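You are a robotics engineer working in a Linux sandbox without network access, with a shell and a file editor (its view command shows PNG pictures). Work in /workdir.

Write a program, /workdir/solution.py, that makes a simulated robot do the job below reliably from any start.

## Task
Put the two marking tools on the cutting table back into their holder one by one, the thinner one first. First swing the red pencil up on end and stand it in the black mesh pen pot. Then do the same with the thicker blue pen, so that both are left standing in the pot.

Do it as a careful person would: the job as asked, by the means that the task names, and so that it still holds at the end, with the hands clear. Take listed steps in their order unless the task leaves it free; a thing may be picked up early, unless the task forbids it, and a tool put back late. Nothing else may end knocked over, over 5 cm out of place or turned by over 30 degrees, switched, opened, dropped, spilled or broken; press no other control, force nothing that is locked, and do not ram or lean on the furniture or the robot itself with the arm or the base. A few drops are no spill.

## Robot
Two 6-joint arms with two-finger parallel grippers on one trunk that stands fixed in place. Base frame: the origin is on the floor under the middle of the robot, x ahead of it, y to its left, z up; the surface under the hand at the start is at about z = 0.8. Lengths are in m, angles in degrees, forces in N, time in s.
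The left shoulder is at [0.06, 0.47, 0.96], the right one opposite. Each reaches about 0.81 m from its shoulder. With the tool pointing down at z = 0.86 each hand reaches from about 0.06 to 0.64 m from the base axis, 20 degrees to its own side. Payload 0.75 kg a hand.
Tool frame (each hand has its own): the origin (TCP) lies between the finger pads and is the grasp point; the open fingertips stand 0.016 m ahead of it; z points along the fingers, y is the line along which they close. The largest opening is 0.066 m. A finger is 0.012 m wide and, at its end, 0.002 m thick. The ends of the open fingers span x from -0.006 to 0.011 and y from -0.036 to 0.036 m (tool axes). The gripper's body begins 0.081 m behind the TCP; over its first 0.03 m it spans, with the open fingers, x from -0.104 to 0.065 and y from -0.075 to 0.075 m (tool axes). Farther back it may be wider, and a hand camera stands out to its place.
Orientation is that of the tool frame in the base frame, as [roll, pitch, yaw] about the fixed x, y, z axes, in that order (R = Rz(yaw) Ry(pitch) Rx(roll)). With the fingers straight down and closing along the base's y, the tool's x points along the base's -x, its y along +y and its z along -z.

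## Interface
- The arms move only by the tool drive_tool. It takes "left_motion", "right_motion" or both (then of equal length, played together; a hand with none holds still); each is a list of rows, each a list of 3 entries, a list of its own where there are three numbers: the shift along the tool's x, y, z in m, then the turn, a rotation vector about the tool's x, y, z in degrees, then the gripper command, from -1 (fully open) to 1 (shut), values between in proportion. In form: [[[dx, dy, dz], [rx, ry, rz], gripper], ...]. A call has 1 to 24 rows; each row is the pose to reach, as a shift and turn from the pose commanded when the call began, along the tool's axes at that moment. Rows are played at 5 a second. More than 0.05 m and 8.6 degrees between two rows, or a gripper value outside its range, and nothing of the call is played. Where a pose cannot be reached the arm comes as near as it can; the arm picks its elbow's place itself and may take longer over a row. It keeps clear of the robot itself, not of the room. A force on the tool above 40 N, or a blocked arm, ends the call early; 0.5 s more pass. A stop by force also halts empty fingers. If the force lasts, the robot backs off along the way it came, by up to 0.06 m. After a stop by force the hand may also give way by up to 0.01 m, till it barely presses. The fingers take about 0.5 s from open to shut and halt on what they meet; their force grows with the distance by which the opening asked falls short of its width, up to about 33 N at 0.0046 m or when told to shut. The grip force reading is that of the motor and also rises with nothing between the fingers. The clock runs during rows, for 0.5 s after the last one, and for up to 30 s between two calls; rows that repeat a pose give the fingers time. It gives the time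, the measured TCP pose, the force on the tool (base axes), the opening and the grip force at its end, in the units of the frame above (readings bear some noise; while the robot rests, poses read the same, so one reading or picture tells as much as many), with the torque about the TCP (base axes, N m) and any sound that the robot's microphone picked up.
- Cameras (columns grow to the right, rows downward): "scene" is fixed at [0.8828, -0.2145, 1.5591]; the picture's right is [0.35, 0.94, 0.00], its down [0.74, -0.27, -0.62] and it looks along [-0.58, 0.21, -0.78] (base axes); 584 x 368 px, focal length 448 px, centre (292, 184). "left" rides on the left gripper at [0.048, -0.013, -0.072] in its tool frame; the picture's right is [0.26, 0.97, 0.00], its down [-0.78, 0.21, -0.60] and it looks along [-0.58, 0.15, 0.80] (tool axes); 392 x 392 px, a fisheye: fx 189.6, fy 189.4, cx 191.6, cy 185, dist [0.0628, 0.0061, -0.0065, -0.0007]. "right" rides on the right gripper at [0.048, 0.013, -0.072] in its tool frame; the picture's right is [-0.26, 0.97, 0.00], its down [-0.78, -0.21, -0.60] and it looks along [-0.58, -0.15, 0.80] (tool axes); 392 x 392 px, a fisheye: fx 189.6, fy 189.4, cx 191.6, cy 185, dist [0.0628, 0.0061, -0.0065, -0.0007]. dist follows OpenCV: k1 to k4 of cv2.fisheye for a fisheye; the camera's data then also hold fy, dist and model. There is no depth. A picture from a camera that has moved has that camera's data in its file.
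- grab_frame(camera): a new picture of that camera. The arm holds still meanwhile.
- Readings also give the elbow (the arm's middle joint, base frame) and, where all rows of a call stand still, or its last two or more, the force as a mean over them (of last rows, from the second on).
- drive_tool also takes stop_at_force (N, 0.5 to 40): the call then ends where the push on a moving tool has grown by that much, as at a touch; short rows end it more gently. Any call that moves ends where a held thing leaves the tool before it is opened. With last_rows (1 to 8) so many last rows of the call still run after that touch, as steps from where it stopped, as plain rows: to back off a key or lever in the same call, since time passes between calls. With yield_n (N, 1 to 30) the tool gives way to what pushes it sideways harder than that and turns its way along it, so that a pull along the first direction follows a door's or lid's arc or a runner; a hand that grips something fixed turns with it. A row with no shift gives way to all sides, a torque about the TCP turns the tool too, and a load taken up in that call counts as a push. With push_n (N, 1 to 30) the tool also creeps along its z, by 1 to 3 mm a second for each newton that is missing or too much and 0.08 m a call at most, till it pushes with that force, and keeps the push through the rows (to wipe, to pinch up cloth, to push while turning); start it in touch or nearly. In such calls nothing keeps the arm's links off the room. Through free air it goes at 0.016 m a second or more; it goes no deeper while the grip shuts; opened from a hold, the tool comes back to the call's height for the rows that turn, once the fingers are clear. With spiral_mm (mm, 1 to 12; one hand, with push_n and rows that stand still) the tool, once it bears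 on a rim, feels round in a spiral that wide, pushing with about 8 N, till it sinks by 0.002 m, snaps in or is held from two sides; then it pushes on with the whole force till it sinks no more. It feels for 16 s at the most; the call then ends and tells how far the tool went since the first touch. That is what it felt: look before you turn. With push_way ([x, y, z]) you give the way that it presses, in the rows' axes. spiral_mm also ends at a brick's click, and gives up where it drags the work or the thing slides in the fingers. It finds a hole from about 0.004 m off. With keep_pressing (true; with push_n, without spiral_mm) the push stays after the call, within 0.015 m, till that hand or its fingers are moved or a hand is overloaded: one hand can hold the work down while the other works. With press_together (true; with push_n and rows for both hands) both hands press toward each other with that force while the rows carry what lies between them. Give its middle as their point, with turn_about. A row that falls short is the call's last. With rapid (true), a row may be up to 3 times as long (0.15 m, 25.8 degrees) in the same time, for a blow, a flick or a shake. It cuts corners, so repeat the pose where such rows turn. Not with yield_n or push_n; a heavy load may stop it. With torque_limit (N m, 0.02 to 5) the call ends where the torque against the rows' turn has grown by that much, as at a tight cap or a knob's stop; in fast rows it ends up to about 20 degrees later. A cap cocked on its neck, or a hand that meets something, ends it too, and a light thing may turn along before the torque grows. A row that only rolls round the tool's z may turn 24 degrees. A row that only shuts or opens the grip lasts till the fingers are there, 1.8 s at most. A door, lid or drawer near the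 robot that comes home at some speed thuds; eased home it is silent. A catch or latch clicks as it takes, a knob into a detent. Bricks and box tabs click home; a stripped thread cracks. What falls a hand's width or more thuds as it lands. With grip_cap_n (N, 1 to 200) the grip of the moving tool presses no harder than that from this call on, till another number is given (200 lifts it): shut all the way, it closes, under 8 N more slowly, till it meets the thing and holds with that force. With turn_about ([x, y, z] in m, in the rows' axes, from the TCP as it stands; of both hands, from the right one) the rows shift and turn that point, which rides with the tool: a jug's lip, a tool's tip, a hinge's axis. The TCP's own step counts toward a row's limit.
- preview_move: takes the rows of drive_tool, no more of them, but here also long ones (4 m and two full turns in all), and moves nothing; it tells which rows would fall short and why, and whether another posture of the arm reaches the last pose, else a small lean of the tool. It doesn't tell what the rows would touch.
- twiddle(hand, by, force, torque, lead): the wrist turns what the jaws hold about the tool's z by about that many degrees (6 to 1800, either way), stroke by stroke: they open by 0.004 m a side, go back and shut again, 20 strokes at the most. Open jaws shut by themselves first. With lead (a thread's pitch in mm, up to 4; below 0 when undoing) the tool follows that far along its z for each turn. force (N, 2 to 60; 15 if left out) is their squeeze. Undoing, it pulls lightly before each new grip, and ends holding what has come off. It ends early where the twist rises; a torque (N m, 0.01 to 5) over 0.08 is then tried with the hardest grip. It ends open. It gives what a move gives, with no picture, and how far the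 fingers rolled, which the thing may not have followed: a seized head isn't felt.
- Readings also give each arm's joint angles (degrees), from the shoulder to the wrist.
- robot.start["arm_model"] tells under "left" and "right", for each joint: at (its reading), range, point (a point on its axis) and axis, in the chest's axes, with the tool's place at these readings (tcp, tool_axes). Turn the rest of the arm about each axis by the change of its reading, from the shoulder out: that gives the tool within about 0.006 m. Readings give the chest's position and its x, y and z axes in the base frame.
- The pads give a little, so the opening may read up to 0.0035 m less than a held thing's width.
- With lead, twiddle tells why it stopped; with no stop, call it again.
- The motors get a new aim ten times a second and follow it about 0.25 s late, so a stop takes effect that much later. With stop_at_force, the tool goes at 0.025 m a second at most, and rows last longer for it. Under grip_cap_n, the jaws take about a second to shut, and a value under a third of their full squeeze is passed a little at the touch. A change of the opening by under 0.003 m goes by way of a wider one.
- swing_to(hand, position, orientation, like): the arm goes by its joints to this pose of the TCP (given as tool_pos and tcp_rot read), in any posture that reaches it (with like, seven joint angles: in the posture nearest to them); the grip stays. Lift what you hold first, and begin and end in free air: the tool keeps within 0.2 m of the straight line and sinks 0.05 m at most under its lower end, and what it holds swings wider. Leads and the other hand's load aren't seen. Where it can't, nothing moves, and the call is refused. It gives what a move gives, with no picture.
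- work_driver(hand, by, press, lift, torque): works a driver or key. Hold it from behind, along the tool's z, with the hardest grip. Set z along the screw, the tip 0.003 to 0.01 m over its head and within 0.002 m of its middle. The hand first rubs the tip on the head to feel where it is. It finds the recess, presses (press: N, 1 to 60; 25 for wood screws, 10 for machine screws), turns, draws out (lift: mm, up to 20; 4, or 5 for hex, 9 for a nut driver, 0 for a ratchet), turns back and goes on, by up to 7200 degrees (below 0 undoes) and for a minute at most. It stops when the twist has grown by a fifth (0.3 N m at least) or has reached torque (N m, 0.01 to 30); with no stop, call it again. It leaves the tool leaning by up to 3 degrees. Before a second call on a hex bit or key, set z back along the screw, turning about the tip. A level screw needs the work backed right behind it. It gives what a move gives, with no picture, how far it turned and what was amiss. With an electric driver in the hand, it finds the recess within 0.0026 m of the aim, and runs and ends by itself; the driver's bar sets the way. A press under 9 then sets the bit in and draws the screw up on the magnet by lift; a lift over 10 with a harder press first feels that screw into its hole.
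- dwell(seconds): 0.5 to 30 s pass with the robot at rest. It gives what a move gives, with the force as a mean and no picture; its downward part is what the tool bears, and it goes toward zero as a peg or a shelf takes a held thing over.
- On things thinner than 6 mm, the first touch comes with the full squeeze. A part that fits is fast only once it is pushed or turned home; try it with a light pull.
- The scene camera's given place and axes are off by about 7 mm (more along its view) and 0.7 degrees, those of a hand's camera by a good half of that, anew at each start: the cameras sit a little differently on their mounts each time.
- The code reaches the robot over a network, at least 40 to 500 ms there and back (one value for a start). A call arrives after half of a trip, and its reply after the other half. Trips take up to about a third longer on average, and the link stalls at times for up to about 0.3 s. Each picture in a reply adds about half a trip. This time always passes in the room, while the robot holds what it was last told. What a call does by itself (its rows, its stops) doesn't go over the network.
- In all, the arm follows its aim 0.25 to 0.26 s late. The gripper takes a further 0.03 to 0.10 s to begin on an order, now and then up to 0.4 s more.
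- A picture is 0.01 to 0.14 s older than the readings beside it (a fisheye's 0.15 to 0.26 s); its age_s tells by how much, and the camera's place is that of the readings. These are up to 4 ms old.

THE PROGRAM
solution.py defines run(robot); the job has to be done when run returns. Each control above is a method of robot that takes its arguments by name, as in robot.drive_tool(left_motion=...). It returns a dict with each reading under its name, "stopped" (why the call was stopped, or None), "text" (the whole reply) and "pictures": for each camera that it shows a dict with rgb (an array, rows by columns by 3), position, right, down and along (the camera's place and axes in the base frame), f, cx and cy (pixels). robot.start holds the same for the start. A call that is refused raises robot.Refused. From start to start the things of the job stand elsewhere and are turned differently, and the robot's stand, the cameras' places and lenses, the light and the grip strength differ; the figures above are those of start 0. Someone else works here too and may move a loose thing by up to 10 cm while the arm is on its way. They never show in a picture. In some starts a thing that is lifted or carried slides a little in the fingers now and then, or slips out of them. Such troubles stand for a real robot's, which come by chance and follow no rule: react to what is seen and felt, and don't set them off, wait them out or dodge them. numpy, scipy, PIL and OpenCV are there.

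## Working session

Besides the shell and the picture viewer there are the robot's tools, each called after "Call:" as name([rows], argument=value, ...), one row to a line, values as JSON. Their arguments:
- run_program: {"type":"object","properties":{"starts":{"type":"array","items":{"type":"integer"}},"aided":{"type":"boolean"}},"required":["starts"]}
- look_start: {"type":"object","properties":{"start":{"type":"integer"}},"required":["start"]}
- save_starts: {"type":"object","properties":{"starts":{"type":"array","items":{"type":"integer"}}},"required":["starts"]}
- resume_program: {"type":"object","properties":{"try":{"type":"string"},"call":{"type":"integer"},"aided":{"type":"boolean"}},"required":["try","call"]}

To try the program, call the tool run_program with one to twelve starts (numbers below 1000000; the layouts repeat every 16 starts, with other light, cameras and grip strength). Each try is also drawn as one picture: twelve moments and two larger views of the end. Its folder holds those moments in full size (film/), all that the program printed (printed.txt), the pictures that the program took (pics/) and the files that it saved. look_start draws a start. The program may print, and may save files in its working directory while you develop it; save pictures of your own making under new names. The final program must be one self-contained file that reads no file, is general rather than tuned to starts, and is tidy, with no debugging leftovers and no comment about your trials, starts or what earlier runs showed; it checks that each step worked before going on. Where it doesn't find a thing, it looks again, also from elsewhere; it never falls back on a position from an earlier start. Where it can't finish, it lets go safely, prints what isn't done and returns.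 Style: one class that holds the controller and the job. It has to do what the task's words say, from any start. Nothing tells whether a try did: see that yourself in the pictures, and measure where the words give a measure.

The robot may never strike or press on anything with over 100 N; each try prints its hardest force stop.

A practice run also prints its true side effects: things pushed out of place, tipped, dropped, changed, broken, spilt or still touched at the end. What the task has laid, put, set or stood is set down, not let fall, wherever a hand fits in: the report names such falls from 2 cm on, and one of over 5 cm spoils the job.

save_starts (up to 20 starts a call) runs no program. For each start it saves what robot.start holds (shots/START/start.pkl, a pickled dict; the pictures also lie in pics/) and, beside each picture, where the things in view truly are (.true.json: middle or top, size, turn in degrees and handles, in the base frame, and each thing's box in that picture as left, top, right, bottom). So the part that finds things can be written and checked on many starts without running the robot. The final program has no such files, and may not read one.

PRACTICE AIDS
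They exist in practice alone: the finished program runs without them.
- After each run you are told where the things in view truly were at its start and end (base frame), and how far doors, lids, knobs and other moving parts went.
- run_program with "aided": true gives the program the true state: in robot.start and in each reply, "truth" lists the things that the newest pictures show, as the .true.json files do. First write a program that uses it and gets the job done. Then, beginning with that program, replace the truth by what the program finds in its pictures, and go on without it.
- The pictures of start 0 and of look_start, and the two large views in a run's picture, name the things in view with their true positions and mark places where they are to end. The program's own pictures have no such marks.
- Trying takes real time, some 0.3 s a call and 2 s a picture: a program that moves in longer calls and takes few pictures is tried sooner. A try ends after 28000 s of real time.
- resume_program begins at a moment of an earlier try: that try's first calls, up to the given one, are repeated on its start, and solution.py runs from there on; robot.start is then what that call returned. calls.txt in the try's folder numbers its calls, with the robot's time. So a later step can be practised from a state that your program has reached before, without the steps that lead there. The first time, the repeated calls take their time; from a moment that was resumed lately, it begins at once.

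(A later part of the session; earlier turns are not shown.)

View /tmp/a.png

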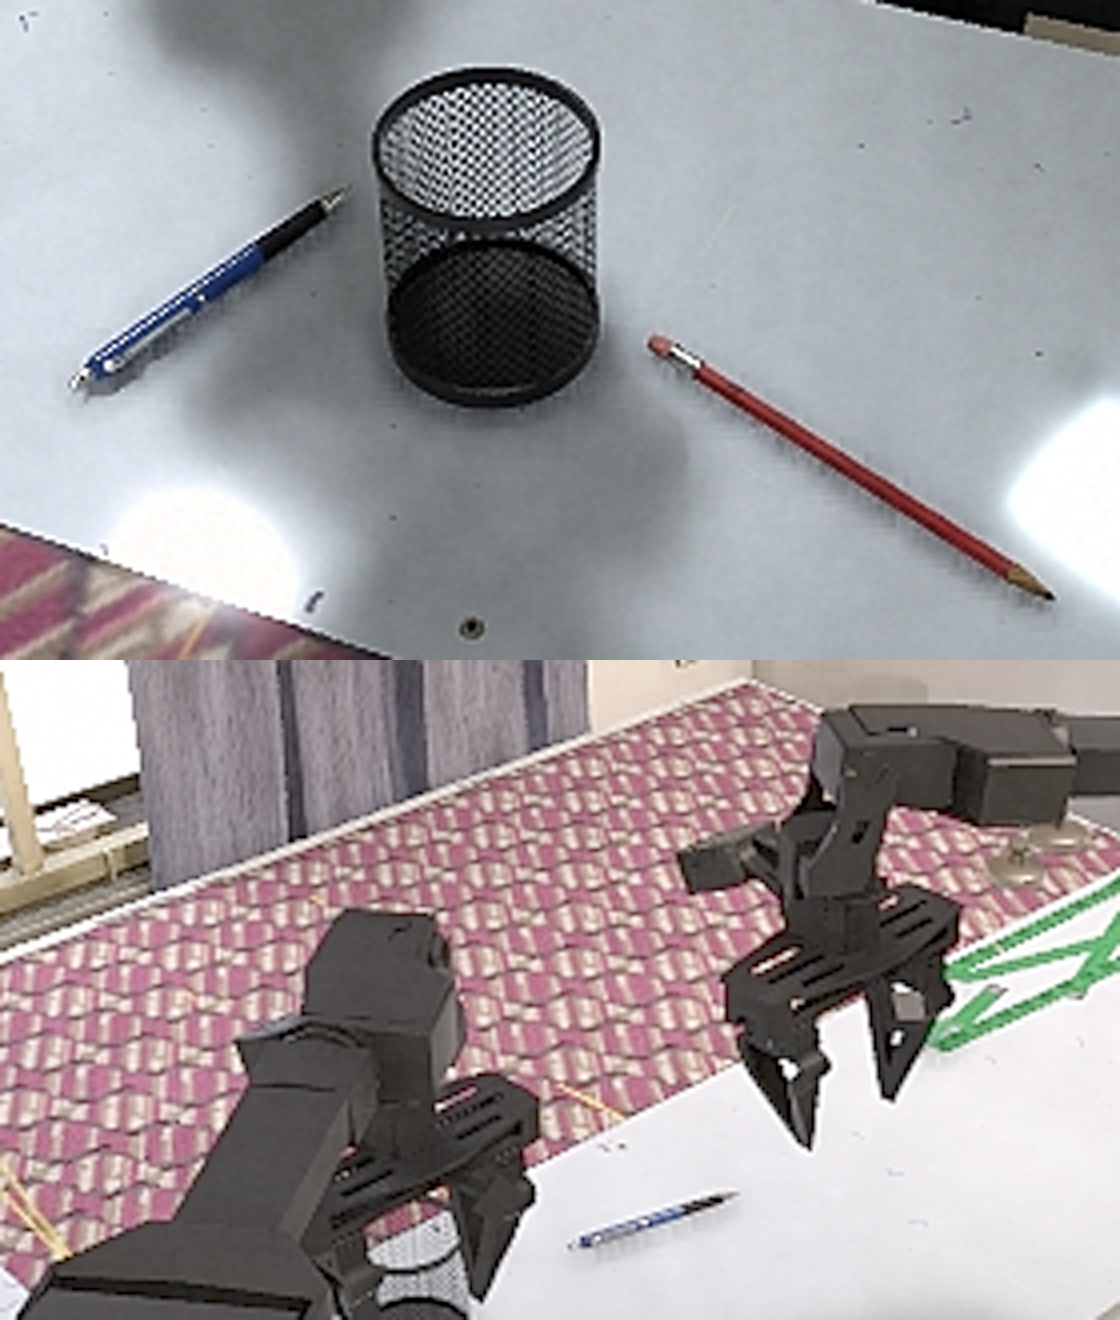

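```bash
cd /workdir; cat > dev/base.py <<'E'
import numpy as np, cv2, pickle
from scipy.spatial.transform import Rotation as Rot
np.set_printoptions(precision=4,suppress=True,linewidth=170)
UP=np.array([0,0,1.])
def unit(v): v=np.asarray(v,float); return v/np.linalg.norm(v,axis=-1,keepdims=True)
def rot(axis,deg): return Rot.from_rotvec(np.asarray(axis,float)*np.radians(deg)).as_matrix()
def ry(d): return rot([0,1,0],d)
def rz(d): return rot([0,0,1],d)
def heading(d): return np.array([np.cos(np.radians(d)),np.sin(np.radians(d)),0])
class Arm:
    def __init__(s,hand):
        s.sign=-1 if hand=='left' else 1
        s.S=np.array([0.06,-0.47*s.sign,0.96])
        s.lo=np.array([-175,-104,2,-175,-105,-175.]); s.hi=np.array([175,70,178,175,126,175.])
    def fk(s,q):
        g=s.sign
        A=rz(g*q[0]); B=A@ry(q[1]+q[2]); R=B@rz(g*q[3])@ry(q[4])@rz(g*q[5])
        return s.S+A@ry(q[1])@[0.0595,0,0.3]+B@[0,0,0.3]+R[:,2]*0.1997,R
    def ik(s,p,R):
        g=s.sign; w=p-0.1997*R[:,2]-s.S; d=np.linalg.norm(w); a,b=np.hypot(0.0595,0.3),0.3
        if d>a+b-0.002: return []
        az=np.degrees(np.arctan2(w[1],w[0])); down=np.degrees(np.arccos(w[2]/d))
        al=np.degrees(np.arccos((a*a+d*d-b*b)/(2*a*d))); be=np.degrees(np.arccos((b*b+d*d-a*a)/(2*b*d)))
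        q2=down-al-np.degrees(np.arctan2(0.0595,0.3)); q3=down+be-q2
        W=(rz(az)@ry(q2+q3)).T@R; out=[]
        for k in (1,-1):
            q5=k*np.degrees(np.arccos(np.clip(W[2,2],-1,1)))
            q4=np.degrees(np.arctan2(k*W[1,2],k*W[0,2])); q6=np.degrees(np.arctan2(k*W[2,1],-k*W[2,0]))
            q=np.array([g*az,q2,q3,g*q4,q5,g*q6])
            if np.all(q>s.lo) and np.all(q<s.hi): out.append(q)
        return out
def pose(r,h): return np.array(r[h+'_tool_pos'],float),Rot.from_euler('xyz',r[h+'_tcp_rot'],degrees=True).as_matrix()
def joints(r,h): return np.delete(np.array(r[h+'_joint angles'],float),2)
def rays(pic,uv):
    uv=np.asarray(uv,float); x=(uv[...,0]-pic['cx'])/pic['f']; y=(uv[...,1]-pic['cy'])/pic.get('fy',pic['f'])
    if 'dist' in pic:
        td=np.maximum(np.hypot(x,y),1e-9); t=td.copy(); k=pic['dist']
        for _ in range(8): t=td/(1+k[0]*t**2+k[1]*t**4+k[2]*t**6+k[3]*t**8)
        v=np.stack([x/td*np.sin(t),y/td*np.sin(t),np.cos(t)],-1)
    else: v=unit(np.stack([x,y,np.ones_like(x)],-1))
    return v@np.array([pic['right'],pic['down'],pic['along']])
def project(pic,P):
    v=(np.asarray(P,float)-pic['position'])@np.array([pic['right'],pic['down'],pic['along']]).T
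    if 'dist' in pic:
        r=np.maximum(np.hypot(v[...,0],v[...,1]),1e-9); t=np.arctan2(r,v[...,2]); k=pic['dist']
        s=t*(1+k[0]*t**2+k[1]*t**4+k[2]*t**6+k[3]*t**8)/r
    else: s=1/v[...,2]
    return np.stack([pic['cx']+pic['f']*v[...,0]*s,pic['cy']+pic.get('fy',pic['f'])*v[...,1]*s],-1)
E
cat > dev/exp1.py <<'E'
def run(robot):
    log=[]; st={'r':robot.start}
    arms={h:Arm(h) for h in ('left','right')}
    def keep(tag,r):
        log.append((tag,r)); 
        if 'left_tool_pos' in r: st['r']=r
        return r
    def move(h,p,R,grip,speed=0.03,**kw):
        p0,R0=pose(st['r'],h); dp=R0.T@(p-p0); dr=Rot.from_matrix(R0.T@R).as_rotvec(degrees=True)
        n=int(max(1,np.ceil(np.linalg.norm(dp)/speed),np.ceil(np.linalg.norm(dr)/7)))
        rows=[[list(dp*k/n),list(dr*k/n),grip] for k in range(1,n+1)]
        r=keep('move',robot.drive_tool(**{h+'_motion':rows},**kw))
        p1,R1=pose(r,h)
        print(h,'t',r['time'],'err',(p1-p)*1000,Rot.from_matrix(R1@R.T).as_rotvec(degrees=True),r['stopped'],r[h+'_force'],list(r.get('pictures',{})),r[h+'_opening'])
        return r
    def swing(h,p,R):
        q=min(arms[h].ik(p,R),key=lambda q:np.abs(q-joints(st['r'],h)).max())
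        r=keep('swing',robot.swing_to(hand=h,position=list(p),orientation=list(Rot.from_matrix(R).as_euler('xyz',degrees=True)),like=list(np.insert(q,2,0))))
        p1,R1=pose(r,h)
        print(h,'swing t',r['time'],'err',(p1-p)*1000,Rot.from_matrix(R1@R.T).as_rotvec(degrees=True),q,joints(r,h),r['stopped'])
        return r
    T={t['name']:t for t in robot.start['truth']}
    print(robot.start['truth'])
    print(robot.preview_move(left_motion=[[[0,0,0.01],[0,0,0],-1]])['text'])
    pe=T['pencil']; d=heading(pe['yaw']); c=np.array(pe['centre'])
    if d@(c-arms['left'].S)<0: d=-d
    th=25
    z=-UP*np.cos(np.radians(th))+d*np.sin(np.radians(th)); y=np.cross(d,UP); x=np.cross(y,z)
    if x@d>0: x,y=-x,-y
    R=np.stack([x,y,z],1); g=c-d*0.045; g[2]=0.8
    r=swing('left',g-z*0.016+UP*0.1,R); print(r['text'])
    r=keep('pic',robot.grab_frame(camera='left')); print(r['text'],r.keys())
    r=move('left',g-z*0.016+UP*0.05,R,0.0); print(r['text'])
    r=move('left',g-z*0.016+UP*0.05,R,0.0)
    keep('pic',robot.grab_frame(camera='left'))
    r=move('left',g-z*0.016+UP*0.025,R,0.0)
    for k in range(14):
        p0,R0=pose(st['r'],'left')
        r=keep('step',robot.drive_tool(left_motion=[[list(R0.T@[0,0,-0.003]),[0,0,0],0.0]]*3))
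        p1,R1=pose(r,'left'); print(k,p1+R1[:,2]*0.016,r['left_tcp_rot'],r['left_force'],r['left_torque'],r['stopped'])
        if r['left_force'][2]>14: break
    keep('pic',robot.grab_frame(camera='left'));keep('pic',robot.grab_frame(camera='scene'))
    r=keep('shut',robot.drive_tool(left_motion=[[[0,0,0],[0,0,0],1]]*3)); print(r['text'])
    keep('pic',robot.grab_frame(camera='left'))
    r=move('left',g-z*0.016+UP*0.1,R,1);r=move('left',g-z*0.016+UP*0.2,R,1)
    keep('pic',robot.grab_frame(camera='left'))
    pot=np.array(T['pen pot']['centre']); v=pot-arms['left'].S; az=np.degrees(np.arctan2(v[1],v[0]))+25
    f=heading(az); z=f*np.cos(np.radians(th))-UP*np.sin(np.radians(th)); x=f*np.sin(np.radians(th))+UP*np.cos(np.radians(th)); R=np.stack([x,np.cross(z,x),z],1)
    tip=np.array([pot[0],pot[1],0.898+0.131+0.03])
    swing('left',tip-z*0.012,R); move('left',tip-z*0.012,R,1)
    for c_ in ('left','scene','right'): r=keep('pic',robot.grab_frame(camera=c_))
    print(r['truth'])
    move('left',tip-z*0.012-UP*0.06,R,1)
    for c_ in ('left','scene'): keep('pic',robot.grab_frame(camera=c_))
    for k in range(24):
        p0,R0=pose(st['r'],'left')
        r=keep('step',robot.drive_tool(left_motion=[[list(R0.T@[0,0,-0.004]),[0,0,0],1]]*3))
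        p1,R1=pose(r,'left'); print(k,p1+R1[:,2]*0.012,r['left_tcp_rot'],r['left_force'],r['left_torque'],r['stopped'],[(t['centre'],t['tilt']) for t in r.get('truth',[]) if t['name']=='pencil'])
        if p1[2]<0.925: break
    for c_ in ('left','scene'): keep('pic',robot.grab_frame(camera=c_))
    keep('open',robot.drive_tool(left_motion=[[[0,0,0],[0,0,0],0]]*3))
    p0,R0=pose(st['r'],'left'); move('left',p0-R0[:,2]*0.08,R0,0)
    for c_ in ('left','scene'): keep('pic',robot.grab_frame(camera=c_))
    pickle.dump(log,open('log.pkl','wb'))
E
cat dev/base.py dev/exp1.py > solution.py
```

```text
(no output)
```

Call:
run_program(starts=[0], aided=true)

```text
start 0: the program crashed; ended at 21 s after 22 calls; force stops 0; side effects: pencil is still touched; picture: runs/002_start0/film.png
truly, at the start (base frame, m): pencil middle [0.457, 0.178, 0.804], turned 149.0 degrees; pen middle [0.502, -0.246, 0.805], turned 155.0 degrees; clothes brush middle [0.34, 0.355, 0.816], turned -78.0 degrees; pen pot middle [0.53, 0.022, 0.849], turned 161.0 degrees; curved ruler middle [0.777, 0.326, 0.801], turned -97.0 degrees
truly, at the end (base frame, m): pencil middle [0.459, 0.186, 0.995], turned 148.0 degrees; pen pot top [0.53, 0.022, 0.804], turned 161.0 degrees; pen middle [0.502, -0.246, 0.805], turned 155.0 degrees; clothes brush middle [0.34, 0.355, 0.816], turned -78.0 degrees; pen pot middle [0.53, 0.022, 0.849], turned 161.0 degrees; curved ruler middle [0.777, 0.326, 0.801], turned -97.0 degrees
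9.0] [0.4, 0.0, 5.5] [0.19, 0.25, 0.04] None
2 [0.4212 0.2    0.8143] [-180.0, 25.0, 149.0] [2.7, -1.8, 7.0] [0.31, 0.39, 0.15] None
3 [0.4213 0.1998 0.8114] [-180.0, 24.9, 149.1] [2.1, -0.9, 5.5] [0.29, 0.35, 0.11] None
4 [0.4212 0.1993 0.8095] [-180.0, 25.0, 149.0] [2.5, -1.8, 6.9] [0.26, 0.36, 0.11] None
5 [0.4214 0.1994 0.8085] [-180.0, 25.2, 149.0] [3.0, -1.4, 11.4] [0.25, 0.62, 0.03] None
6 [0.4216 0.1994 0.8084] [-180.0, 25.3, 148.9] [-5.9, 5.8, 15.0] [-0.01, 0.44, -0.03] None
time: 16.8
left_tool_pos: [0.4123, 0.1974, 0.8225]
left_tcp_rot: [-179.7, 25.5, 148.7]
left_force: [-7.1, 0.4, 12.0]
left_mean force: [-7.26, 0.62, 13.03]
left_torque: [0.22, 0.51, 0.17]
left_opening: 0.006
left_finger_force: 33.0
left_joint angles: [39.1, 19.5, 0.0, 117.7, -9.7, 17.8, 16.2]
left_elbow: [0.181, 0.3722, 1.2231]
right_tool_pos: [0.3163, -0.159, 1.0645]
right_tcp_rot: [-179.4, -0.4, -179.9]
right_force: [-0.2, -0.6, -1.1]
right_mean force: [-0.29, -1.17, -1.11]
right_torque: [0.08, -0.01, 0.04]
right_opening: 0.066
right_finger_force: 0.0
right_joint angles: [50.5, 9.0, 0.0, 77.7, 0.0, 94.0, 50.4]
right_elbow: [0.1269, -0.388, 1.2469]
left joints allow a turn about the tool's z of: [190.0, -160.0]
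chest position: [-0.0005, -0.0002, 0.9598]
chest axes: [[1.0, 0.0, 0.0002], [0.0, 1.0, 0.0001], [-0.0002, -0.0001, 1.0]]
left t 18.6 err [ -2.4314   9.5407 -23.4009] [1.6782 1.9086 0.3014] None [-2.2, 0.6, -9.5] [] 0.0055
left t 20.3 err [ 2.3686  1.5407 -1.0009] [0.595  0.1096 0.3097] None [-0.3, 2.2, -8.9] [] 0.0055
Traceback (most recent call last):
  File "solution.py", line 98, in run
    swing('left',tip-z*0.012,R); move('left',tip-z*0.012,R,1)
    ~~~~~^^^^^^^^^^^^^^^^^^^^^^
  File "solution.py", line 66, in swing
    r=keep('swing',robot.swing_to(hand=h,position=list(p),orientation=list(Rot.from_matrix(R).as_euler('xyz',degrees=True)),like=list(np.insert(q,2,0))))
                   ~~~~~~~~~~~~~~^^^^^^^^^^^^^^^^^^^^^^^^^^^^^^^^^^^^^^^^^^^^^^^^^^^^^^^^^^^^^^^^^^^^^^^^^^^^^^^^^^^^^^^^^^^^^^^^^^^^^^^^^^^^^^^^^^^^^^^
Refused: it found no way there; nothing moved
```

```bash
cd /workdir; ls -R runs/002_start0 | head -60; cut -c1-400 runs/002_start0/printed.txt | grep -v -E "^(right_|chest|left_elbow)" | head -70; cut -c1-200 runs/002_start0/calls.txt | head -8
```

```text
runs/002_start0:
calls.txt
film
film.png
pics
printed.txt
solution.py

runs/002_start0/film:
00_0s.png
01_0s.png
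02_5s.png
03_5s.png
04_11s.png
05_11s.png
06_15s.png
07_15s.png
08_20s.png
09_20s.png
10_21s.png
11_21s.png

runs/002_start0/pics:
000_left.json
000_left.png
000_right.json
000_right.png
000_scene.json
000_scene.png
003_left.json
003_left.png
006_left.json
006_left.png
017_left.json
017_left.png
018_scene.json
018_scene.png
020_left.json
020_left.png
024_left.json
024_left.png
[{'name': 'pencil', 'centre': [0.457, 0.178, 0.804], 'size': [0.172, 0.008, 0.008], 'yaw': 149.0, 'tilt': 0, 'foot_top_z': [0.8, 0.808]}, {'name': 'pen', 'centre': [0.502, -0.246, 0.805], 'size': [0.142, 0.012, 0.01], 'yaw': 155.0, 'tilt': 0, 'foot_top_z': [0.8, 0.81]}, {'name': 'clothes brush', 'centre': [0.34, 0.355, 0.816], 'size': [0.15, 0.042, 0.032], 'yaw': -78.0, 'tilt': 0, 'foot_top_z': [0
every row is in reach
left swing t 2.0 err [ -2.3314   0.5407 -14.9009] [1.393  1.9629 0.0807] [ 38.3647   7.825  112.9755  -5.4878  34.5036  11.2081] [ 38.5   9.9 112.7  -5.4  35.3  11.3] None
time: 2.0
left_tool_pos: [0.4103, 0.2052, 0.8996]
left_tcp_rot: [179.8, 22.6, 149.0]
left_force: [12.3, -10.8, -1.2]
left_torque: [0.24, 0.37, 0.08]
left_opening: 0.066
left_finger_force: 0.1
left_joint angles: [38.5, 9.9, 0.0, 112.7, -5.4, 35.3, 11.3]
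taken dict_keys(['stopped', 'text', 'taken', 'truth', 'pictures'])
left t 3.4 err [ 1.0686 -1.1593 14.4991] [-1.0301 -1.7143  0.    ] None [3.1, -2.7, 6.6] [] 0.0329
time: 3.4
left_tool_pos: [0.4137, 0.2035, 0.879]
left_tcp_rot: [-180.0, 27.0, 149.0]
left_force: [3.1, -2.7, 6.6]
left_torque: [0.23, 0.33, 0.1]
left_opening: 0.0329
left_finger_force: 0.0
left_joint angles: [38.5, 11.3, 0.0, 116.9, -7.9, 25.3, 13.8]
left joints allow a turn about the tool's z of: [190.0, -160.0]
left t 4.3 err [-0.5314  1.2407  0.0991] [-0.2068  0.0076 -0.0847] None [-2.8, 0.3, 3.8] [] 0.0329
left t 5.5 err [ 2.4686 -0.2593  0.9991] [-0.0777  0.0466  0.0577] None [3.5, -1.8, 6.1] [] 0.0329
0 [0.4209 0.2005 0.821 ] [-180.0, 25.0, 149.0] [2.1, -0.8, 5.9] [0.3, 0.34, 0.1] None
1 [0.4211 0.2001 0.818 ] [-180.0, 25.0, 149.0] [0.4, 0.0, 5.5] [0.19, 0.25, 0.04] None
2 [0.4212 0.2    0.8143] [-180.0, 25.0, 149.0] [2.7, -1.8, 7.0] [0.31, 0.39, 0.15] None
3 [0.4213 0.1998 0.8114] [-180.0, 24.9, 149.1] [2.1, -0.9, 5.5] [0.29, 0.35, 0.11] None
4 [0.4212 0.1993 0.8095] [-180.0, 25.0, 149.0] [2.5, -1.8, 6.9] [0.26, 0.36, 0.11] None
5 [0.4214 0.1994 0.8085] [-180.0, 25.2, 149.0] [3.0, -1.4, 11.4] [0.25, 0.62, 0.03] None
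6 [0.4216 0.1994 0.8084] [-180.0, 25.3, 148.9] [-5.9, 5.8, 15.0] [-0.01, 0.44, -0.03] None
time: 16.8
left_tool_pos: [0.4123, 0.1974, 0.8225]
left_tcp_rot: [-179.7, 25.5, 148.7]
left_force: [-7.1, 0.4, 12.0]
left_mean force: [-7.26, 0.62, 13.03]
left_torque: [0.22, 0.51, 0.17]
left_opening: 0.006
left_finger_force: 33.0
left_joint angles: [39.1, 19.5, 0.0, 117.7, -9.7, 17.8, 16.2]
left joints allow a turn about the tool's z of: [190.0, -160.0]
left t 18.6 err [ -2.4314   9.5407 -23.4009] [1.6782 1.9086 0.3014] None [-2.2, 0.6, -9.5] [] 0.0055
left t 20.3 err [ 2.3686  1.5407 -1.0009] [0.595  0.1096 0.3097] None [-0.3, 2.2, -8.9] [] 0.0055
Traceback (most recent call last):
  File "solution.py", line 98, in run
    swing('left',tip-z*0.012,R); move('left',tip-z*0.012,R,1)
    ~~~~~^^^^^^^^^^^^^^^^^^^^^^
  File "solution.py", line 66, in swing
    r=keep('swing',robot.swing_to(hand=h,position=list(p),orientation=list(Rot.from_matrix(R).as_euler('xyz',degrees=True)),like=list(np.insert(q,2,0))))
                   ~~~~~~~~~~~~~~^^^^^^^^^^^^^^^^^^^^^^^^^^^^^^^^^^^^^^^^^^^^^^^^^^^^^^^^^^^^^^^^^^^^^^^^^^^^^^^^^^^^^^^^^^^^^^^^^^^^^^^^^^^^^^^^^^^^^^^
Refused: it found no way there; nothing moved
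1 0.1 s preview_move
2 2.0 s swing_to
3 2.2 s grab_frame
4 3.4 s drive_tool
5 4.3 s drive_tool
6 4.5 s grab_frame
7 5.5 s drive_tool
8 6.8 s drive_tool
```

View /workdir/runs/002_start0/film.png

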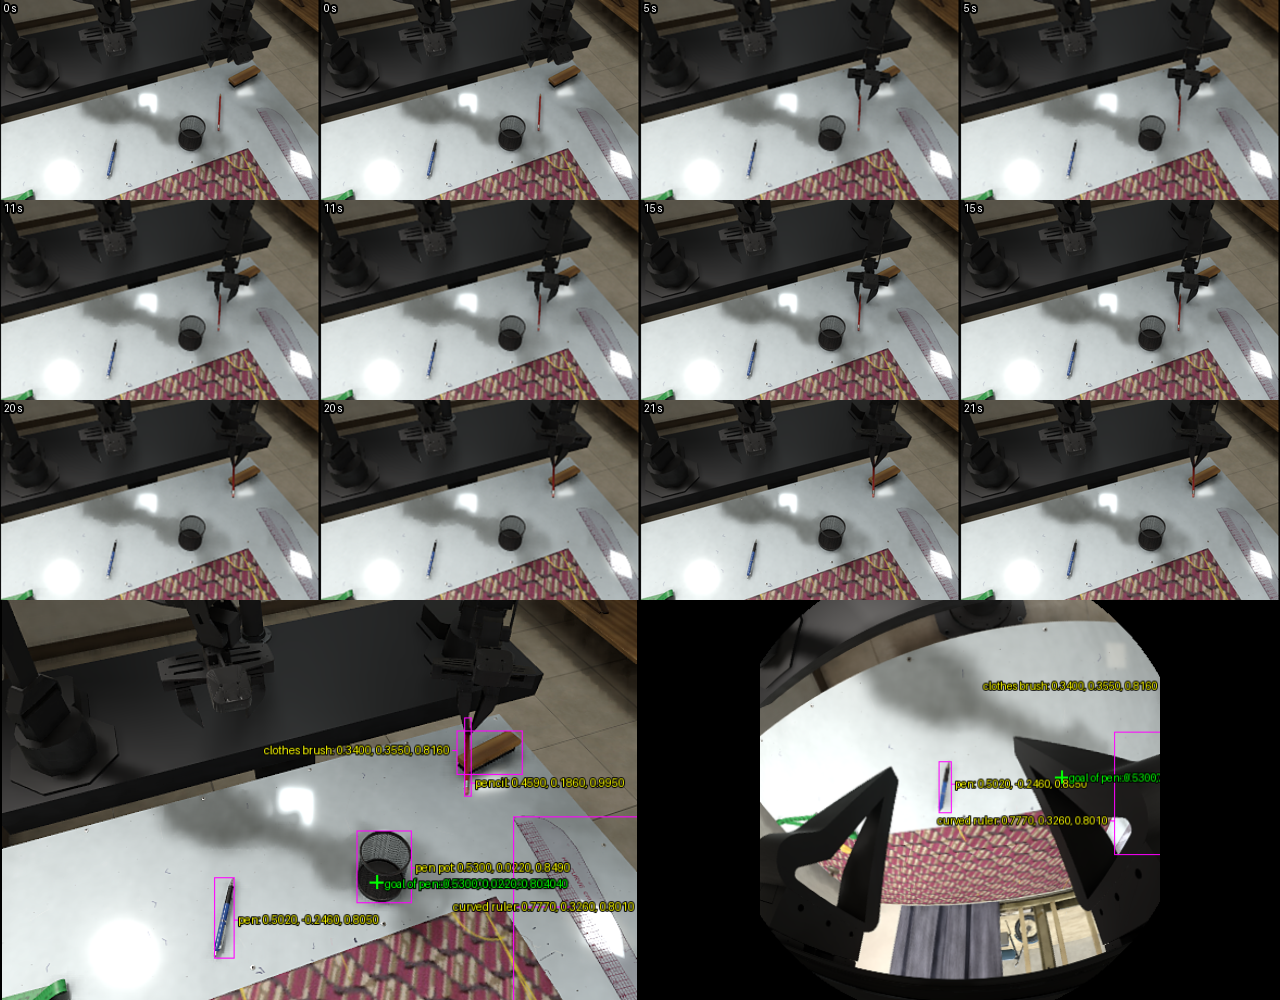

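View /tmp/a.png

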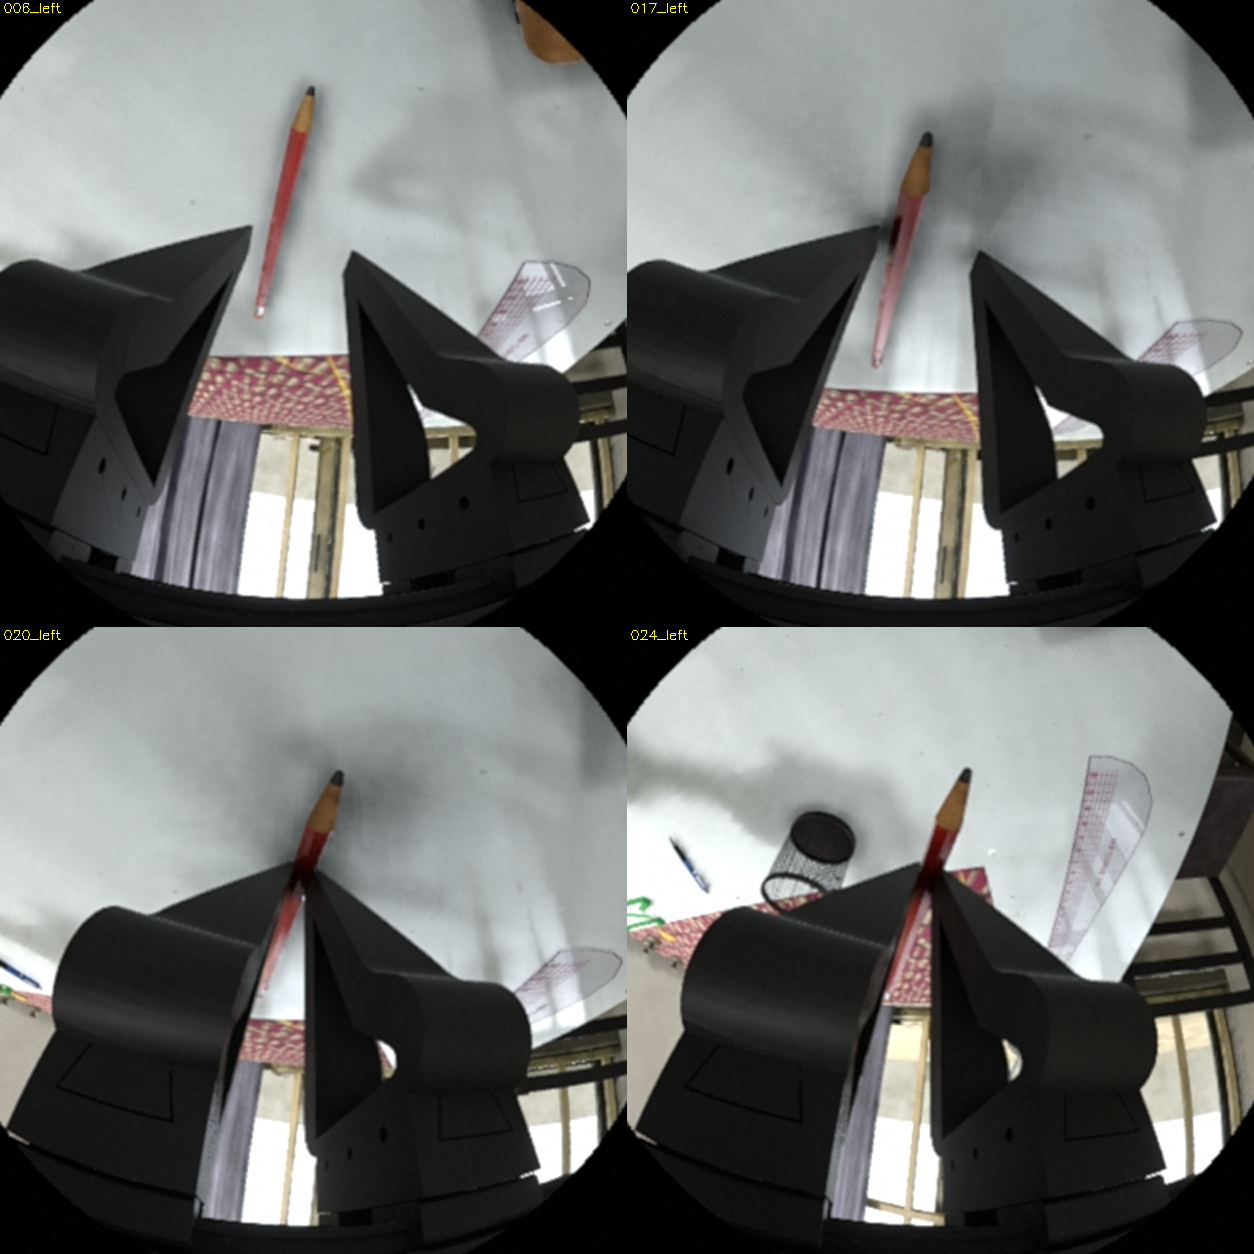

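```bash
cd /workdir; cat > dev/exp2.py <<'E'
def run(robot):
    log=[]; st={'r':robot.start}
    arms={h:Arm(h) for h in ('left','right')}
    qc={}
    def sync(h):
        p,R=pose(st['r'],h); q=joints(st['r'],h); p,R=arms[h].fk(q)
        st['r']=robot.swing_to(hand=h,position=list(p),orientation=list(Rot.from_matrix(R).as_euler('xyz',degrees=True)),like=list(np.insert(q,2,0)))
        qc[h]=q; print('sync',h,st['r']['time'],q-joints(st['r'],h))
    def go(h,q,grip=-1):
        a=arms[h]; q=np.array(q,float); q0=qc[h]
        n=1
        while True:
            P=[a.fk(q0+(q-q0)*k/n) for k in range(n+1)]
            if all(np.linalg.norm(u[0]-v[0])<0.03 and Rot.from_matrix(u[1].T@v[1]).magnitude()<np.radians(7) for u,v in zip(P,P[1:])): break
            n+=1
        qb=joints(st['r'],h)
        for i in range(0,n,20):
            p0,R0=P[i]
            rows=[[list(R0.T@(p-p0)),list(Rot.from_matrix(R0.T@R).as_rotvec(degrees=True)),grip] for p,R in P[i+1:i+21]]
            r=st['r']=robot.drive_tool(**{h+'_motion':rows})
        qc[h]=q; qm=joints(r,h)
        print(h,r['time'],'dq',np.round(q-q0,1),'off',np.round(q-qm,1),'fk',np.round((a.fk(qm)[0]-pose(r,h)[0])*1000,1),r['stopped'])
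        log.append(('go',h,q0,q,qb,qm,r))
    def pic(c): log.append(('pic',c,st['r'],robot.grab_frame(camera=c)))
    for h in ('left','right'): sync(h)
    go('right',[10,-10,90,0,90,10])
    rng=np.random.default_rng(1)
    base=np.array([35,5,85,0,60,20.])
    go('left',base)
    for k in range(10):
        go('left',base+rng.uniform(-1,1,6)*[10,8,8,25,15,25])
    base=np.array([25,35,40,0,40,0.])
    for k in range(6):
        go('left',base+rng.uniform(-1,1,6)*[10,6,6,15,10,25])
    go('left',[25,35,40,0,40,0.])
    for k in range(8): go('left',qc['left']+[0.3,-0.6,-0.6,0.5,0.5,0.5])
    for k in range(12): go('left',qc['left']-[0.3,-0.6,-0.6,0.5,0.5,0.5])
    go('left',[45,10,100,0,-20,0.],0.8)
    go('right',[45,-25,115,0,45,0.])
    pic('right');pic('scene');pic('left')
    go('left',[45,10,100,0,-20,90.],0.8)
    pic('right');pic('scene')
    go('left',[45,10,100,0,-20,90.],-1)
    pic('right');pic('scene')
    pickle.dump(log,open('log.pkl','wb'))
E
cat dev/base.py dev/exp2.py > solution.py
```

```text
(no output)
```

Call:
run_program(starts=[0,5,8], aided=true)

```text
start 0: the program ran to its end; ended at 67 s after 52 calls; force stops 0; side effects: none; picture: runs/003_start0/film.png
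truly, at the start (base frame, m): pencil middle [0.457, 0.178, 0.804], turned 149.0 degrees; pen middle [0.502, -0.246, 0.805], turned 155.0 degrees; clothes brush middle [0.34, 0.355, 0.816], turned -78.0 degrees; pen pot middle [0.53, 0.022, 0.849], turned 161.0 degrees; curved ruler middle [0.777, 0.326, 0.801], turned -97.0 degrees
truly, at the end (base frame, m): pencil middle [0.457, 0.178, 0.804], turned 149.0 degrees; pen pot top [0.53, 0.022, 0.804], turned 161.0 degrees; pen middle [0.502, -0.246, 0.805], turned 155.0 degrees; pen pot middle [0.53, 0.022, 0.849], turned 161.0 degrees; clothes brush middle [0.34, 0.355, 0.816], turned -78.0 degrees
-0.6  0.5  0.5  0.5] off [ 0.1 -1.7  0.5  0.5 -0.8  0. ] fk [-0.2 -0.   0. ] None
left 37.9 dq [ 0.3 -0.6 -0.6  0.5  0.5  0.5] off [ 0.2 -2.3  0.1  0.2 -0.6  0.2] fk [0.  0.7 0. ] None
left 38.9 dq [ 0.3 -0.6 -0.6  0.5  0.5  0.5] off [ 0.3 -2.8  1.1 -0.2 -1.4  0.4] fk [-0.1 -0.3 -0.5] None
left 39.8 dq [ 0.3 -0.6 -0.6  0.5  0.5  0.5] off [ 0.2 -3.1  0.6  0.  -0.7  0.3] fk [-0.   0.5  0.9] None
left 40.9 dq [ 0.3 -0.6 -0.6  0.5  0.5  0.5] off [ 0.2 -2.6 -0.3 -0.2 -0.1  0.5] fk [-0.2 -0.2  0.4] None
left 41.8 dq [ 0.3 -0.6 -0.6  0.5  0.5  0.5] off [ 0.2 -2.5 -1.  -0.2 -0.1  0.4] fk [-0.4 -0.3 -0.2] None
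left 42.7 dq [ 0.3 -0.6 -0.6  0.5  0.5  0.5] off [ 0.3 -2.7 -0.7 -0.3 -0.4  0.5] fk [-0.5 -0.2 -0.2] None
left 43.6 dq [ 0.3 -0.6 -0.6  0.5  0.5  0.5] off [ 0.4 -2.7 -0.8 -0.4 -0.3  0.6] fk [-0.4 -0.2  0.5] None
left 44.7 dq [-0.3  0.6  0.6 -0.5 -0.5 -0.5] off [ 0.2 -1.9 -0.1 -0.8 -0.7  0.7] fk [-0.1  0.1  0.7] None
left 45.6 dq [-0.3  0.6  0.6 -0.5 -0.5 -0.5] off [ 0.  -1.4  0.4 -0.3 -0.7  0.2] fk [-0.1  0.   0.2] None
left 46.5 dq [-0.3  0.6  0.6 -0.5 -0.5 -0.5] off [-0.2 -0.9  0.5  0.  -0.8 -0.2] fk [-0.3 -0.6 -0.3] None
left 47.4 dq [-0.3  0.6  0.6 -0.5 -0.5 -0.5] off [-0.2 -0.5  0.3  0.1 -0.8 -0.3] fk [ 0.1 -0.  -0.6] None
left 48.3 dq [-0.3  0.6  0.6 -0.5 -0.5 -0.5] off [-0.3 -0.2 -0.5  0.2 -0.2 -0.5] fk [-0.6 -0.3 -0.1] None
left 49.2 dq [-0.3  0.6  0.6 -0.5 -0.5 -0.5] off [-0.1  0.1 -0.9 -0.3  0.1  0.2] fk [-0.   0.5 -0.2] None
left 50.1 dq [-0.3  0.6  0.6 -0.5 -0.5 -0.5] off [-0.3 -0.3 -0.5  0.  -0.3 -0.3] fk [-0.3  0.1 -0.3] None
left 51.2 dq [-0.3  0.6  0.6 -0.5 -0.5 -0.5] off [-0.2 -0.1 -0.7  0.2  0.  -0.5] fk [-0.3  0.1  0.6] None
left 52.1 dq [-0.3  0.6  0.6 -0.5 -0.5 -0.5] off [-0.1 -0.2 -0.6 -0.3  0.   0. ] fk [ 0.2  0.4 -0.4] None
left 53.0 dq [-0.3  0.6  0.6 -0.5 -0.5 -0.5] off [-0.2 -0.8 -0.3 -0.1 -0.4 -0.3] fk [-0.1 -0.5 -0.8] None
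left 53.9 dq [-0.3  0.6  0.6 -0.5 -0.5 -0.5] off [-0.1 -0.5 -0.2 -0.4  0.   0.2] fk [ 0.1  0.2 -0.2] None
left 54.8 dq [-0.3  0.6  0.6 -0.5 -0.5 -0.5] off [-0.1 -0.4  0.1 -0.1 -0.4 -0.2] fk [0.1 0.6 0.9] None
left 57.5 dq [ 21.2 -27.4  57.6   2.  -58.    2. ] off [ 0.4 -2.5  0.7  0.  -1.3  0.1] fk [-0.3 -0.2 -0.7] None
right 60.1 dq [ 35. -15.  25.   0. -45. -10.] off [ 0.  -1.4 -0.1  0.4 -0.4 -0.5] fk [-0.1 -0.  -0.8] None
left 64.3 dq [ 0.  0.  0.  0.  0. 90.] off [ 0.  -2.1 -0.2  0.  -0.4  0.3] fk [ 0.  -0.  -0.7] None
left 66.2 dq [0. 0. 0. 0. 0. 0.] off [ 0.  -2.  -0.2 -0.1 -0.3  0.2] fk [0.  0.1 0.4] None

start 5: the program ran to its end; ended at 63 s after 52 calls; force stops 0; side effects: none; picture: runs/003_start5/film.png
truly, at the start (base frame, m): pencil middle [0.418, 0.154, 0.804], turned -172.0 degrees; pen pot top [0.546, -0.006, 0.804], turned -75.0 degrees; pen middle [0.482, -0.28, 0.805], turned -121.0 degrees; pen pot middle [0.546, -0.006, 0.849], turned -75.0 degrees; clothes brush middle [0.34, 0.355, 0.816], turned -78.0 degrees
truly, at the end (base frame, m): pencil middle [0.418, 0.154, 0.804], turned -172.0 degrees; pen pot top [0.546, -0.006, 0.804], turned -75.0 degrees; pen middle [0.482, -0.28, 0.805], turned -121.0 degrees; pen pot middle [0.546, -0.006, 0.849], turned -75.0 degrees; clothes brush middle [0.34, 0.355, 0.816], turned -78.0 degrees
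0.5  0.5  0.5] off [-0.2 -2.   0.8  0.6 -0.7 -0.1] fk [ 0.1 -0.5 -0.5] None
left 36.4 dq [ 0.3 -0.6 -0.6  0.5  0.5  0.5] off [ 0.  -2.6  0.8  0.5 -1.   0.1] fk [ 0.   0.5 -0.3] None
left 37.2 dq [ 0.3 -0.6 -0.6  0.5  0.5  0.5] off [ 0.  -3.1  0.1  0.3 -0.5 -0.1] fk [-0.1  0.4 -0.1] None
left 38.0 dq [ 0.3 -0.6 -0.6  0.5  0.5  0.5] off [ 0.3 -3.  -0.  -0.2 -0.5  0.5] fk [-0.1  0.4  0.3] None
left 38.9 dq [ 0.3 -0.6 -0.6  0.5  0.5  0.5] off [ 0.2 -3.3  0.5  0.  -0.9  0.2] fk [-0.1  0.3  0.1] None
left 39.7 dq [ 0.3 -0.6 -0.6  0.5  0.5  0.5] off [ 0.4 -3.5  1.  -0.3 -0.8  0.6] fk [-0.3  0.4  0.4] None
left 40.5 dq [ 0.3 -0.6 -0.6  0.5  0.5  0.5] off [ 0.2 -3.7  0.6  0.  -1.   0.3] fk [-0.2 -0.3 -0.2] None
left 41.4 dq [ 0.3 -0.6 -0.6  0.5  0.5  0.5] off [ 0.3 -3.4  0.7 -0.1 -1.1  0.3] fk [-0.4 -0.5  0.3] None
left 42.2 dq [-0.3  0.6  0.6 -0.5 -0.5 -0.5] off [ 0.1 -2.5  1.4 -0.5 -1.4  0.2] fk [0.2 0.6 0.4] None
left 43.0 dq [-0.3  0.6  0.6 -0.5 -0.5 -0.5] off [-0.1 -2.1  0.6 -0.1 -1.   0. ] fk [-0.2  0.   0.3] None
left 43.9 dq [-0.3  0.6  0.6 -0.5 -0.5 -0.5] off [-0.1 -1.7 -0.3 -0.2 -0.2 -0.1] fk [ 0.  -0.1 -0.6] None
left 45.0 dq [-0.3  0.6  0.6 -0.5 -0.5 -0.5] off [ 0.  -1.1 -1.2 -0.2  0.1  0.3] fk [ 0.3  0.4 -0. ] None
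left 45.9 dq [-0.3  0.6  0.6 -0.5 -0.5 -0.5] off [-0.2 -0.5 -0.3 -0.1 -0.4 -0.2] fk [-0.1  0.4  0.8] None
left 46.7 dq [-0.3  0.6  0.6 -0.5 -0.5 -0.5] off [-0.2 -0.5 -0.3  0.  -0.6 -0.2] fk [-0.1  0.3  0.7] None
left 47.5 dq [-0.3  0.6  0.6 -0.5 -0.5 -0.5] off [-0.2 -0.4 -0.1 -0.1 -0.2  0.1] fk [-0.3 -0.4  0.5] None
left 48.5 dq [-0.3  0.6  0.6 -0.5 -0.5 -0.5] off [-0.3 -0.7  0.3  0.4 -0.3 -0.4] fk [-0.1 -0.  -0.7] None
left 49.4 dq [-0.3  0.6  0.6 -0.5 -0.5 -0.5] off [-0.1 -0.5  0.2 -0.5 -0.7  0.4] fk [-0.2  0.  -0.6] None
left 50.2 dq [-0.3  0.6  0.6 -0.5 -0.5 -0.5] off [-0.2 -0.7  0.   0.  -0.3 -0.2] fk [ 0.3  0.3 -0.1] None
left 51.0 dq [-0.3  0.6  0.6 -0.5 -0.5 -0.5] off [-0.2 -0.7  0.7 -0.5 -0.8  0.3] fk [-0.   0.3  0.8] None
left 51.9 dq [-0.3  0.6  0.6 -0.5 -0.5 -0.5] off [-0.3 -0.4 -0.4 -0.1  0.  -0.2] fk [-0.2 -0.3 -0.7] None
left 54.5 dq [ 21.2 -27.4  57.6   2.  -58.    2. ] off [ 0.5 -2.6  0.2 -0.2 -0.7  0.3] fk [-0.2 -0.2 -0.1] None
right 57.1 dq [ 35. -15.  25.   0. -45. -10.] off [ 0.2 -1.6  0.3  0.  -0.8  0. ] fk [-0.1 -0.1 -0. ] None
left 60.9 dq [ 0.  0.  0.  0.  0. 90.] off [ 0.1 -2.2 -0.3  0.2 -0.1  0. ] fk [-0.5 -0.3  0.1] None
left 62.5 dq [0. 0. 0. 0. 0. 0.] off [ 0.1 -2.2 -0.4 -0.6  0.   0.5] fk [ 0.1  0.1 -0.5] None

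start 8: the program ran to its end; ended at 64 s after 52 calls; force stops 0; side effects: none; picture: runs/003_start8/film.png
truly, at the start (base frame, m): pencil middle [0.44, 0.23, 0.804], turned -171.0 degrees; pen pot top [0.569, 0.021, 0.804], turned -111.0 degrees; pen middle [0.37, -0.147, 0.805], turned -6.0 degrees; clothes brush middle [0.34, 0.355, 0.816], turned -78.0 degrees; pen pot middle [0.569, 0.021, 0.849], turned -111.0 degrees; curved ruler middle [0.777, 0.326, 0.801], turned -97.0 degrees
truly, at the end (base frame, m): pencil middle [0.44, 0.23, 0.804], turned -171.0 degrees; pen pot top [0.569, 0.021, 0.804], turned -111.0 degrees; pen middle [0.37, -0.147, 0.805], turned -6.0 degrees; pen pot middle [0.569, 0.021, 0.849], turned -111.0 degrees
-0.6  0.5  0.5  0.5] off [-0.1 -1.1 -0.4  0.8 -0.1 -0.4] fk [-0.3  0.2  0.6] None
left 36.7 dq [ 0.3 -0.6 -0.6  0.5  0.5  0.5] off [ 0.  -1.7 -0.5  0.2 -0.3 -0.1] fk [-0.1  0.1 -0.2] None
left 37.5 dq [ 0.3 -0.6 -0.6  0.5  0.5  0.5] off [ 0.1 -2.3 -1.   0.1  0.1  0.1] fk [0.  0.1 0.1] None
left 38.4 dq [ 0.3 -0.6 -0.6  0.5  0.5  0.5] off [ 0.1 -2.7 -0.7 -0.1 -0.1  0.5] fk [-0.5 -0.2  0.1] None
left 39.3 dq [ 0.3 -0.6 -0.6  0.5  0.5  0.5] off [-0.1 -2.6 -1.4  0.5  0.4 -0.2] fk [-0.3 -0.4 -0.4] None
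left 40.1 dq [ 0.3 -0.6 -0.6  0.5  0.5  0.5] off [ 0.1 -3.  -0.5  0.3 -0.5  0.2] fk [ 0.   0.2 -0.3] None
left 41.0 dq [ 0.3 -0.6 -0.6  0.5  0.5  0.5] off [ 0.  -2.7 -0.8  0.3 -0.3  0.2] fk [-0.4 -0.2  0.4] None
left 41.8 dq [ 0.3 -0.6 -0.6  0.5  0.5  0.5] off [ 0.  -2.6 -1.1  0.1 -0.1  0.3] fk [-0.1 -0.2 -0.5] None
left 42.7 dq [-0.3  0.6  0.6 -0.5 -0.5 -0.5] off [-0.2 -1.9 -0.8  0.  -0.1 -0.2] fk [-0.3 -0.   0.2] None
left 43.5 dq [-0.3  0.6  0.6 -0.5 -0.5 -0.5] off [-0.1 -1.3 -0.5 -0.1 -0.3  0. ] fk [-0.2 -0.3 -0. ] None
left 44.4 dq [-0.3  0.6  0.6 -0.5 -0.5 -0.5] off [-0.1 -0.7 -0.5 -0.2 -0.3 -0.2] fk [-0.4 -0.2  0. ] None
left 45.3 dq [-0.3  0.6  0.6 -0.5 -0.5 -0.5] off [-0.1 -0.1 -0.9 -0.1  0.1  0.2] fk [-0.4 -0.2  0.6] None
left 46.1 dq [-0.3  0.6  0.6 -0.5 -0.5 -0.5] off [ 0.   0.1 -1.  -0.3  0.2  0.1] fk [-0.2  0.2  0.1] None
left 47.1 dq [-0.3  0.6  0.6 -0.5 -0.5 -0.5] off [-0.1 -0.3 -0.3 -0.2 -0.6 -0.1] fk [-0.2 -0.4  0.1] None
left 47.9 dq [-0.3  0.6  0.6 -0.5 -0.5 -0.5] off [-0.2 -0.1 -0.4  0.1 -0.5 -0.4] fk [ 0.2  0.5 -0.7] None
left 48.8 dq [-0.3  0.6  0.6 -0.5 -0.5 -0.5] off [ 0.   0.2 -1.2 -0.4  0.2  0.3] fk [ 0.2  0.3 -0.8] None
left 49.7 dq [-0.3  0.6  0.6 -0.5 -0.5 -0.5] off [-0.1  0.1 -1.1  0.   0.1 -0.2] fk [0.1 0.4 0.1] None
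left 50.6 dq [-0.3  0.6  0.6 -0.5 -0.5 -0.5] off [-0.1  0.3 -1.5 -0.5  0.7  0.1] fk [-0.4 -0.3  0.3] None
left 51.4 dq [-0.3  0.6  0.6 -0.5 -0.5 -0.5] off [-0.2 -0.1 -1.   0.2  0.2 -0.3] fk [-0.   0.2 -0.5] None
left 52.3 dq [-0.3  0.6  0.6 -0.5 -0.5 -0.5] off [-0.  -0.2 -0.4 -0.5  0.   0.3] fk [ 0.1 -0.1 -0. ] None
left 55.0 dq [ 21.2 -27.4  57.6   2.  -58.    2. ] off [ 0.3 -2.4  0.1  0.8 -0.7 -0.6] fk [0.1 0.  0.3] None
right 57.4 dq [ 35. -15.  25.   0. -45. -10.] off [ 0.8 -1.5 -0.1 -0.4 -0.4  0.4] fk [ 0.1 -0.4  0. ] None
left 61.4 dq [ 0.  0.  0.  0.  0. 90.] off [ 0.  -2.2 -0.3  0.4 -0.2 -0.2] fk [-0.1 -0.3 -0.6] None
left 63.1 dq [0. 0. 0. 0. 0. 0.] off [ 0.  -2.1 -0.3  0.4 -0.1 -0.3] fk [-0.1 -0.2  0.5] None
```

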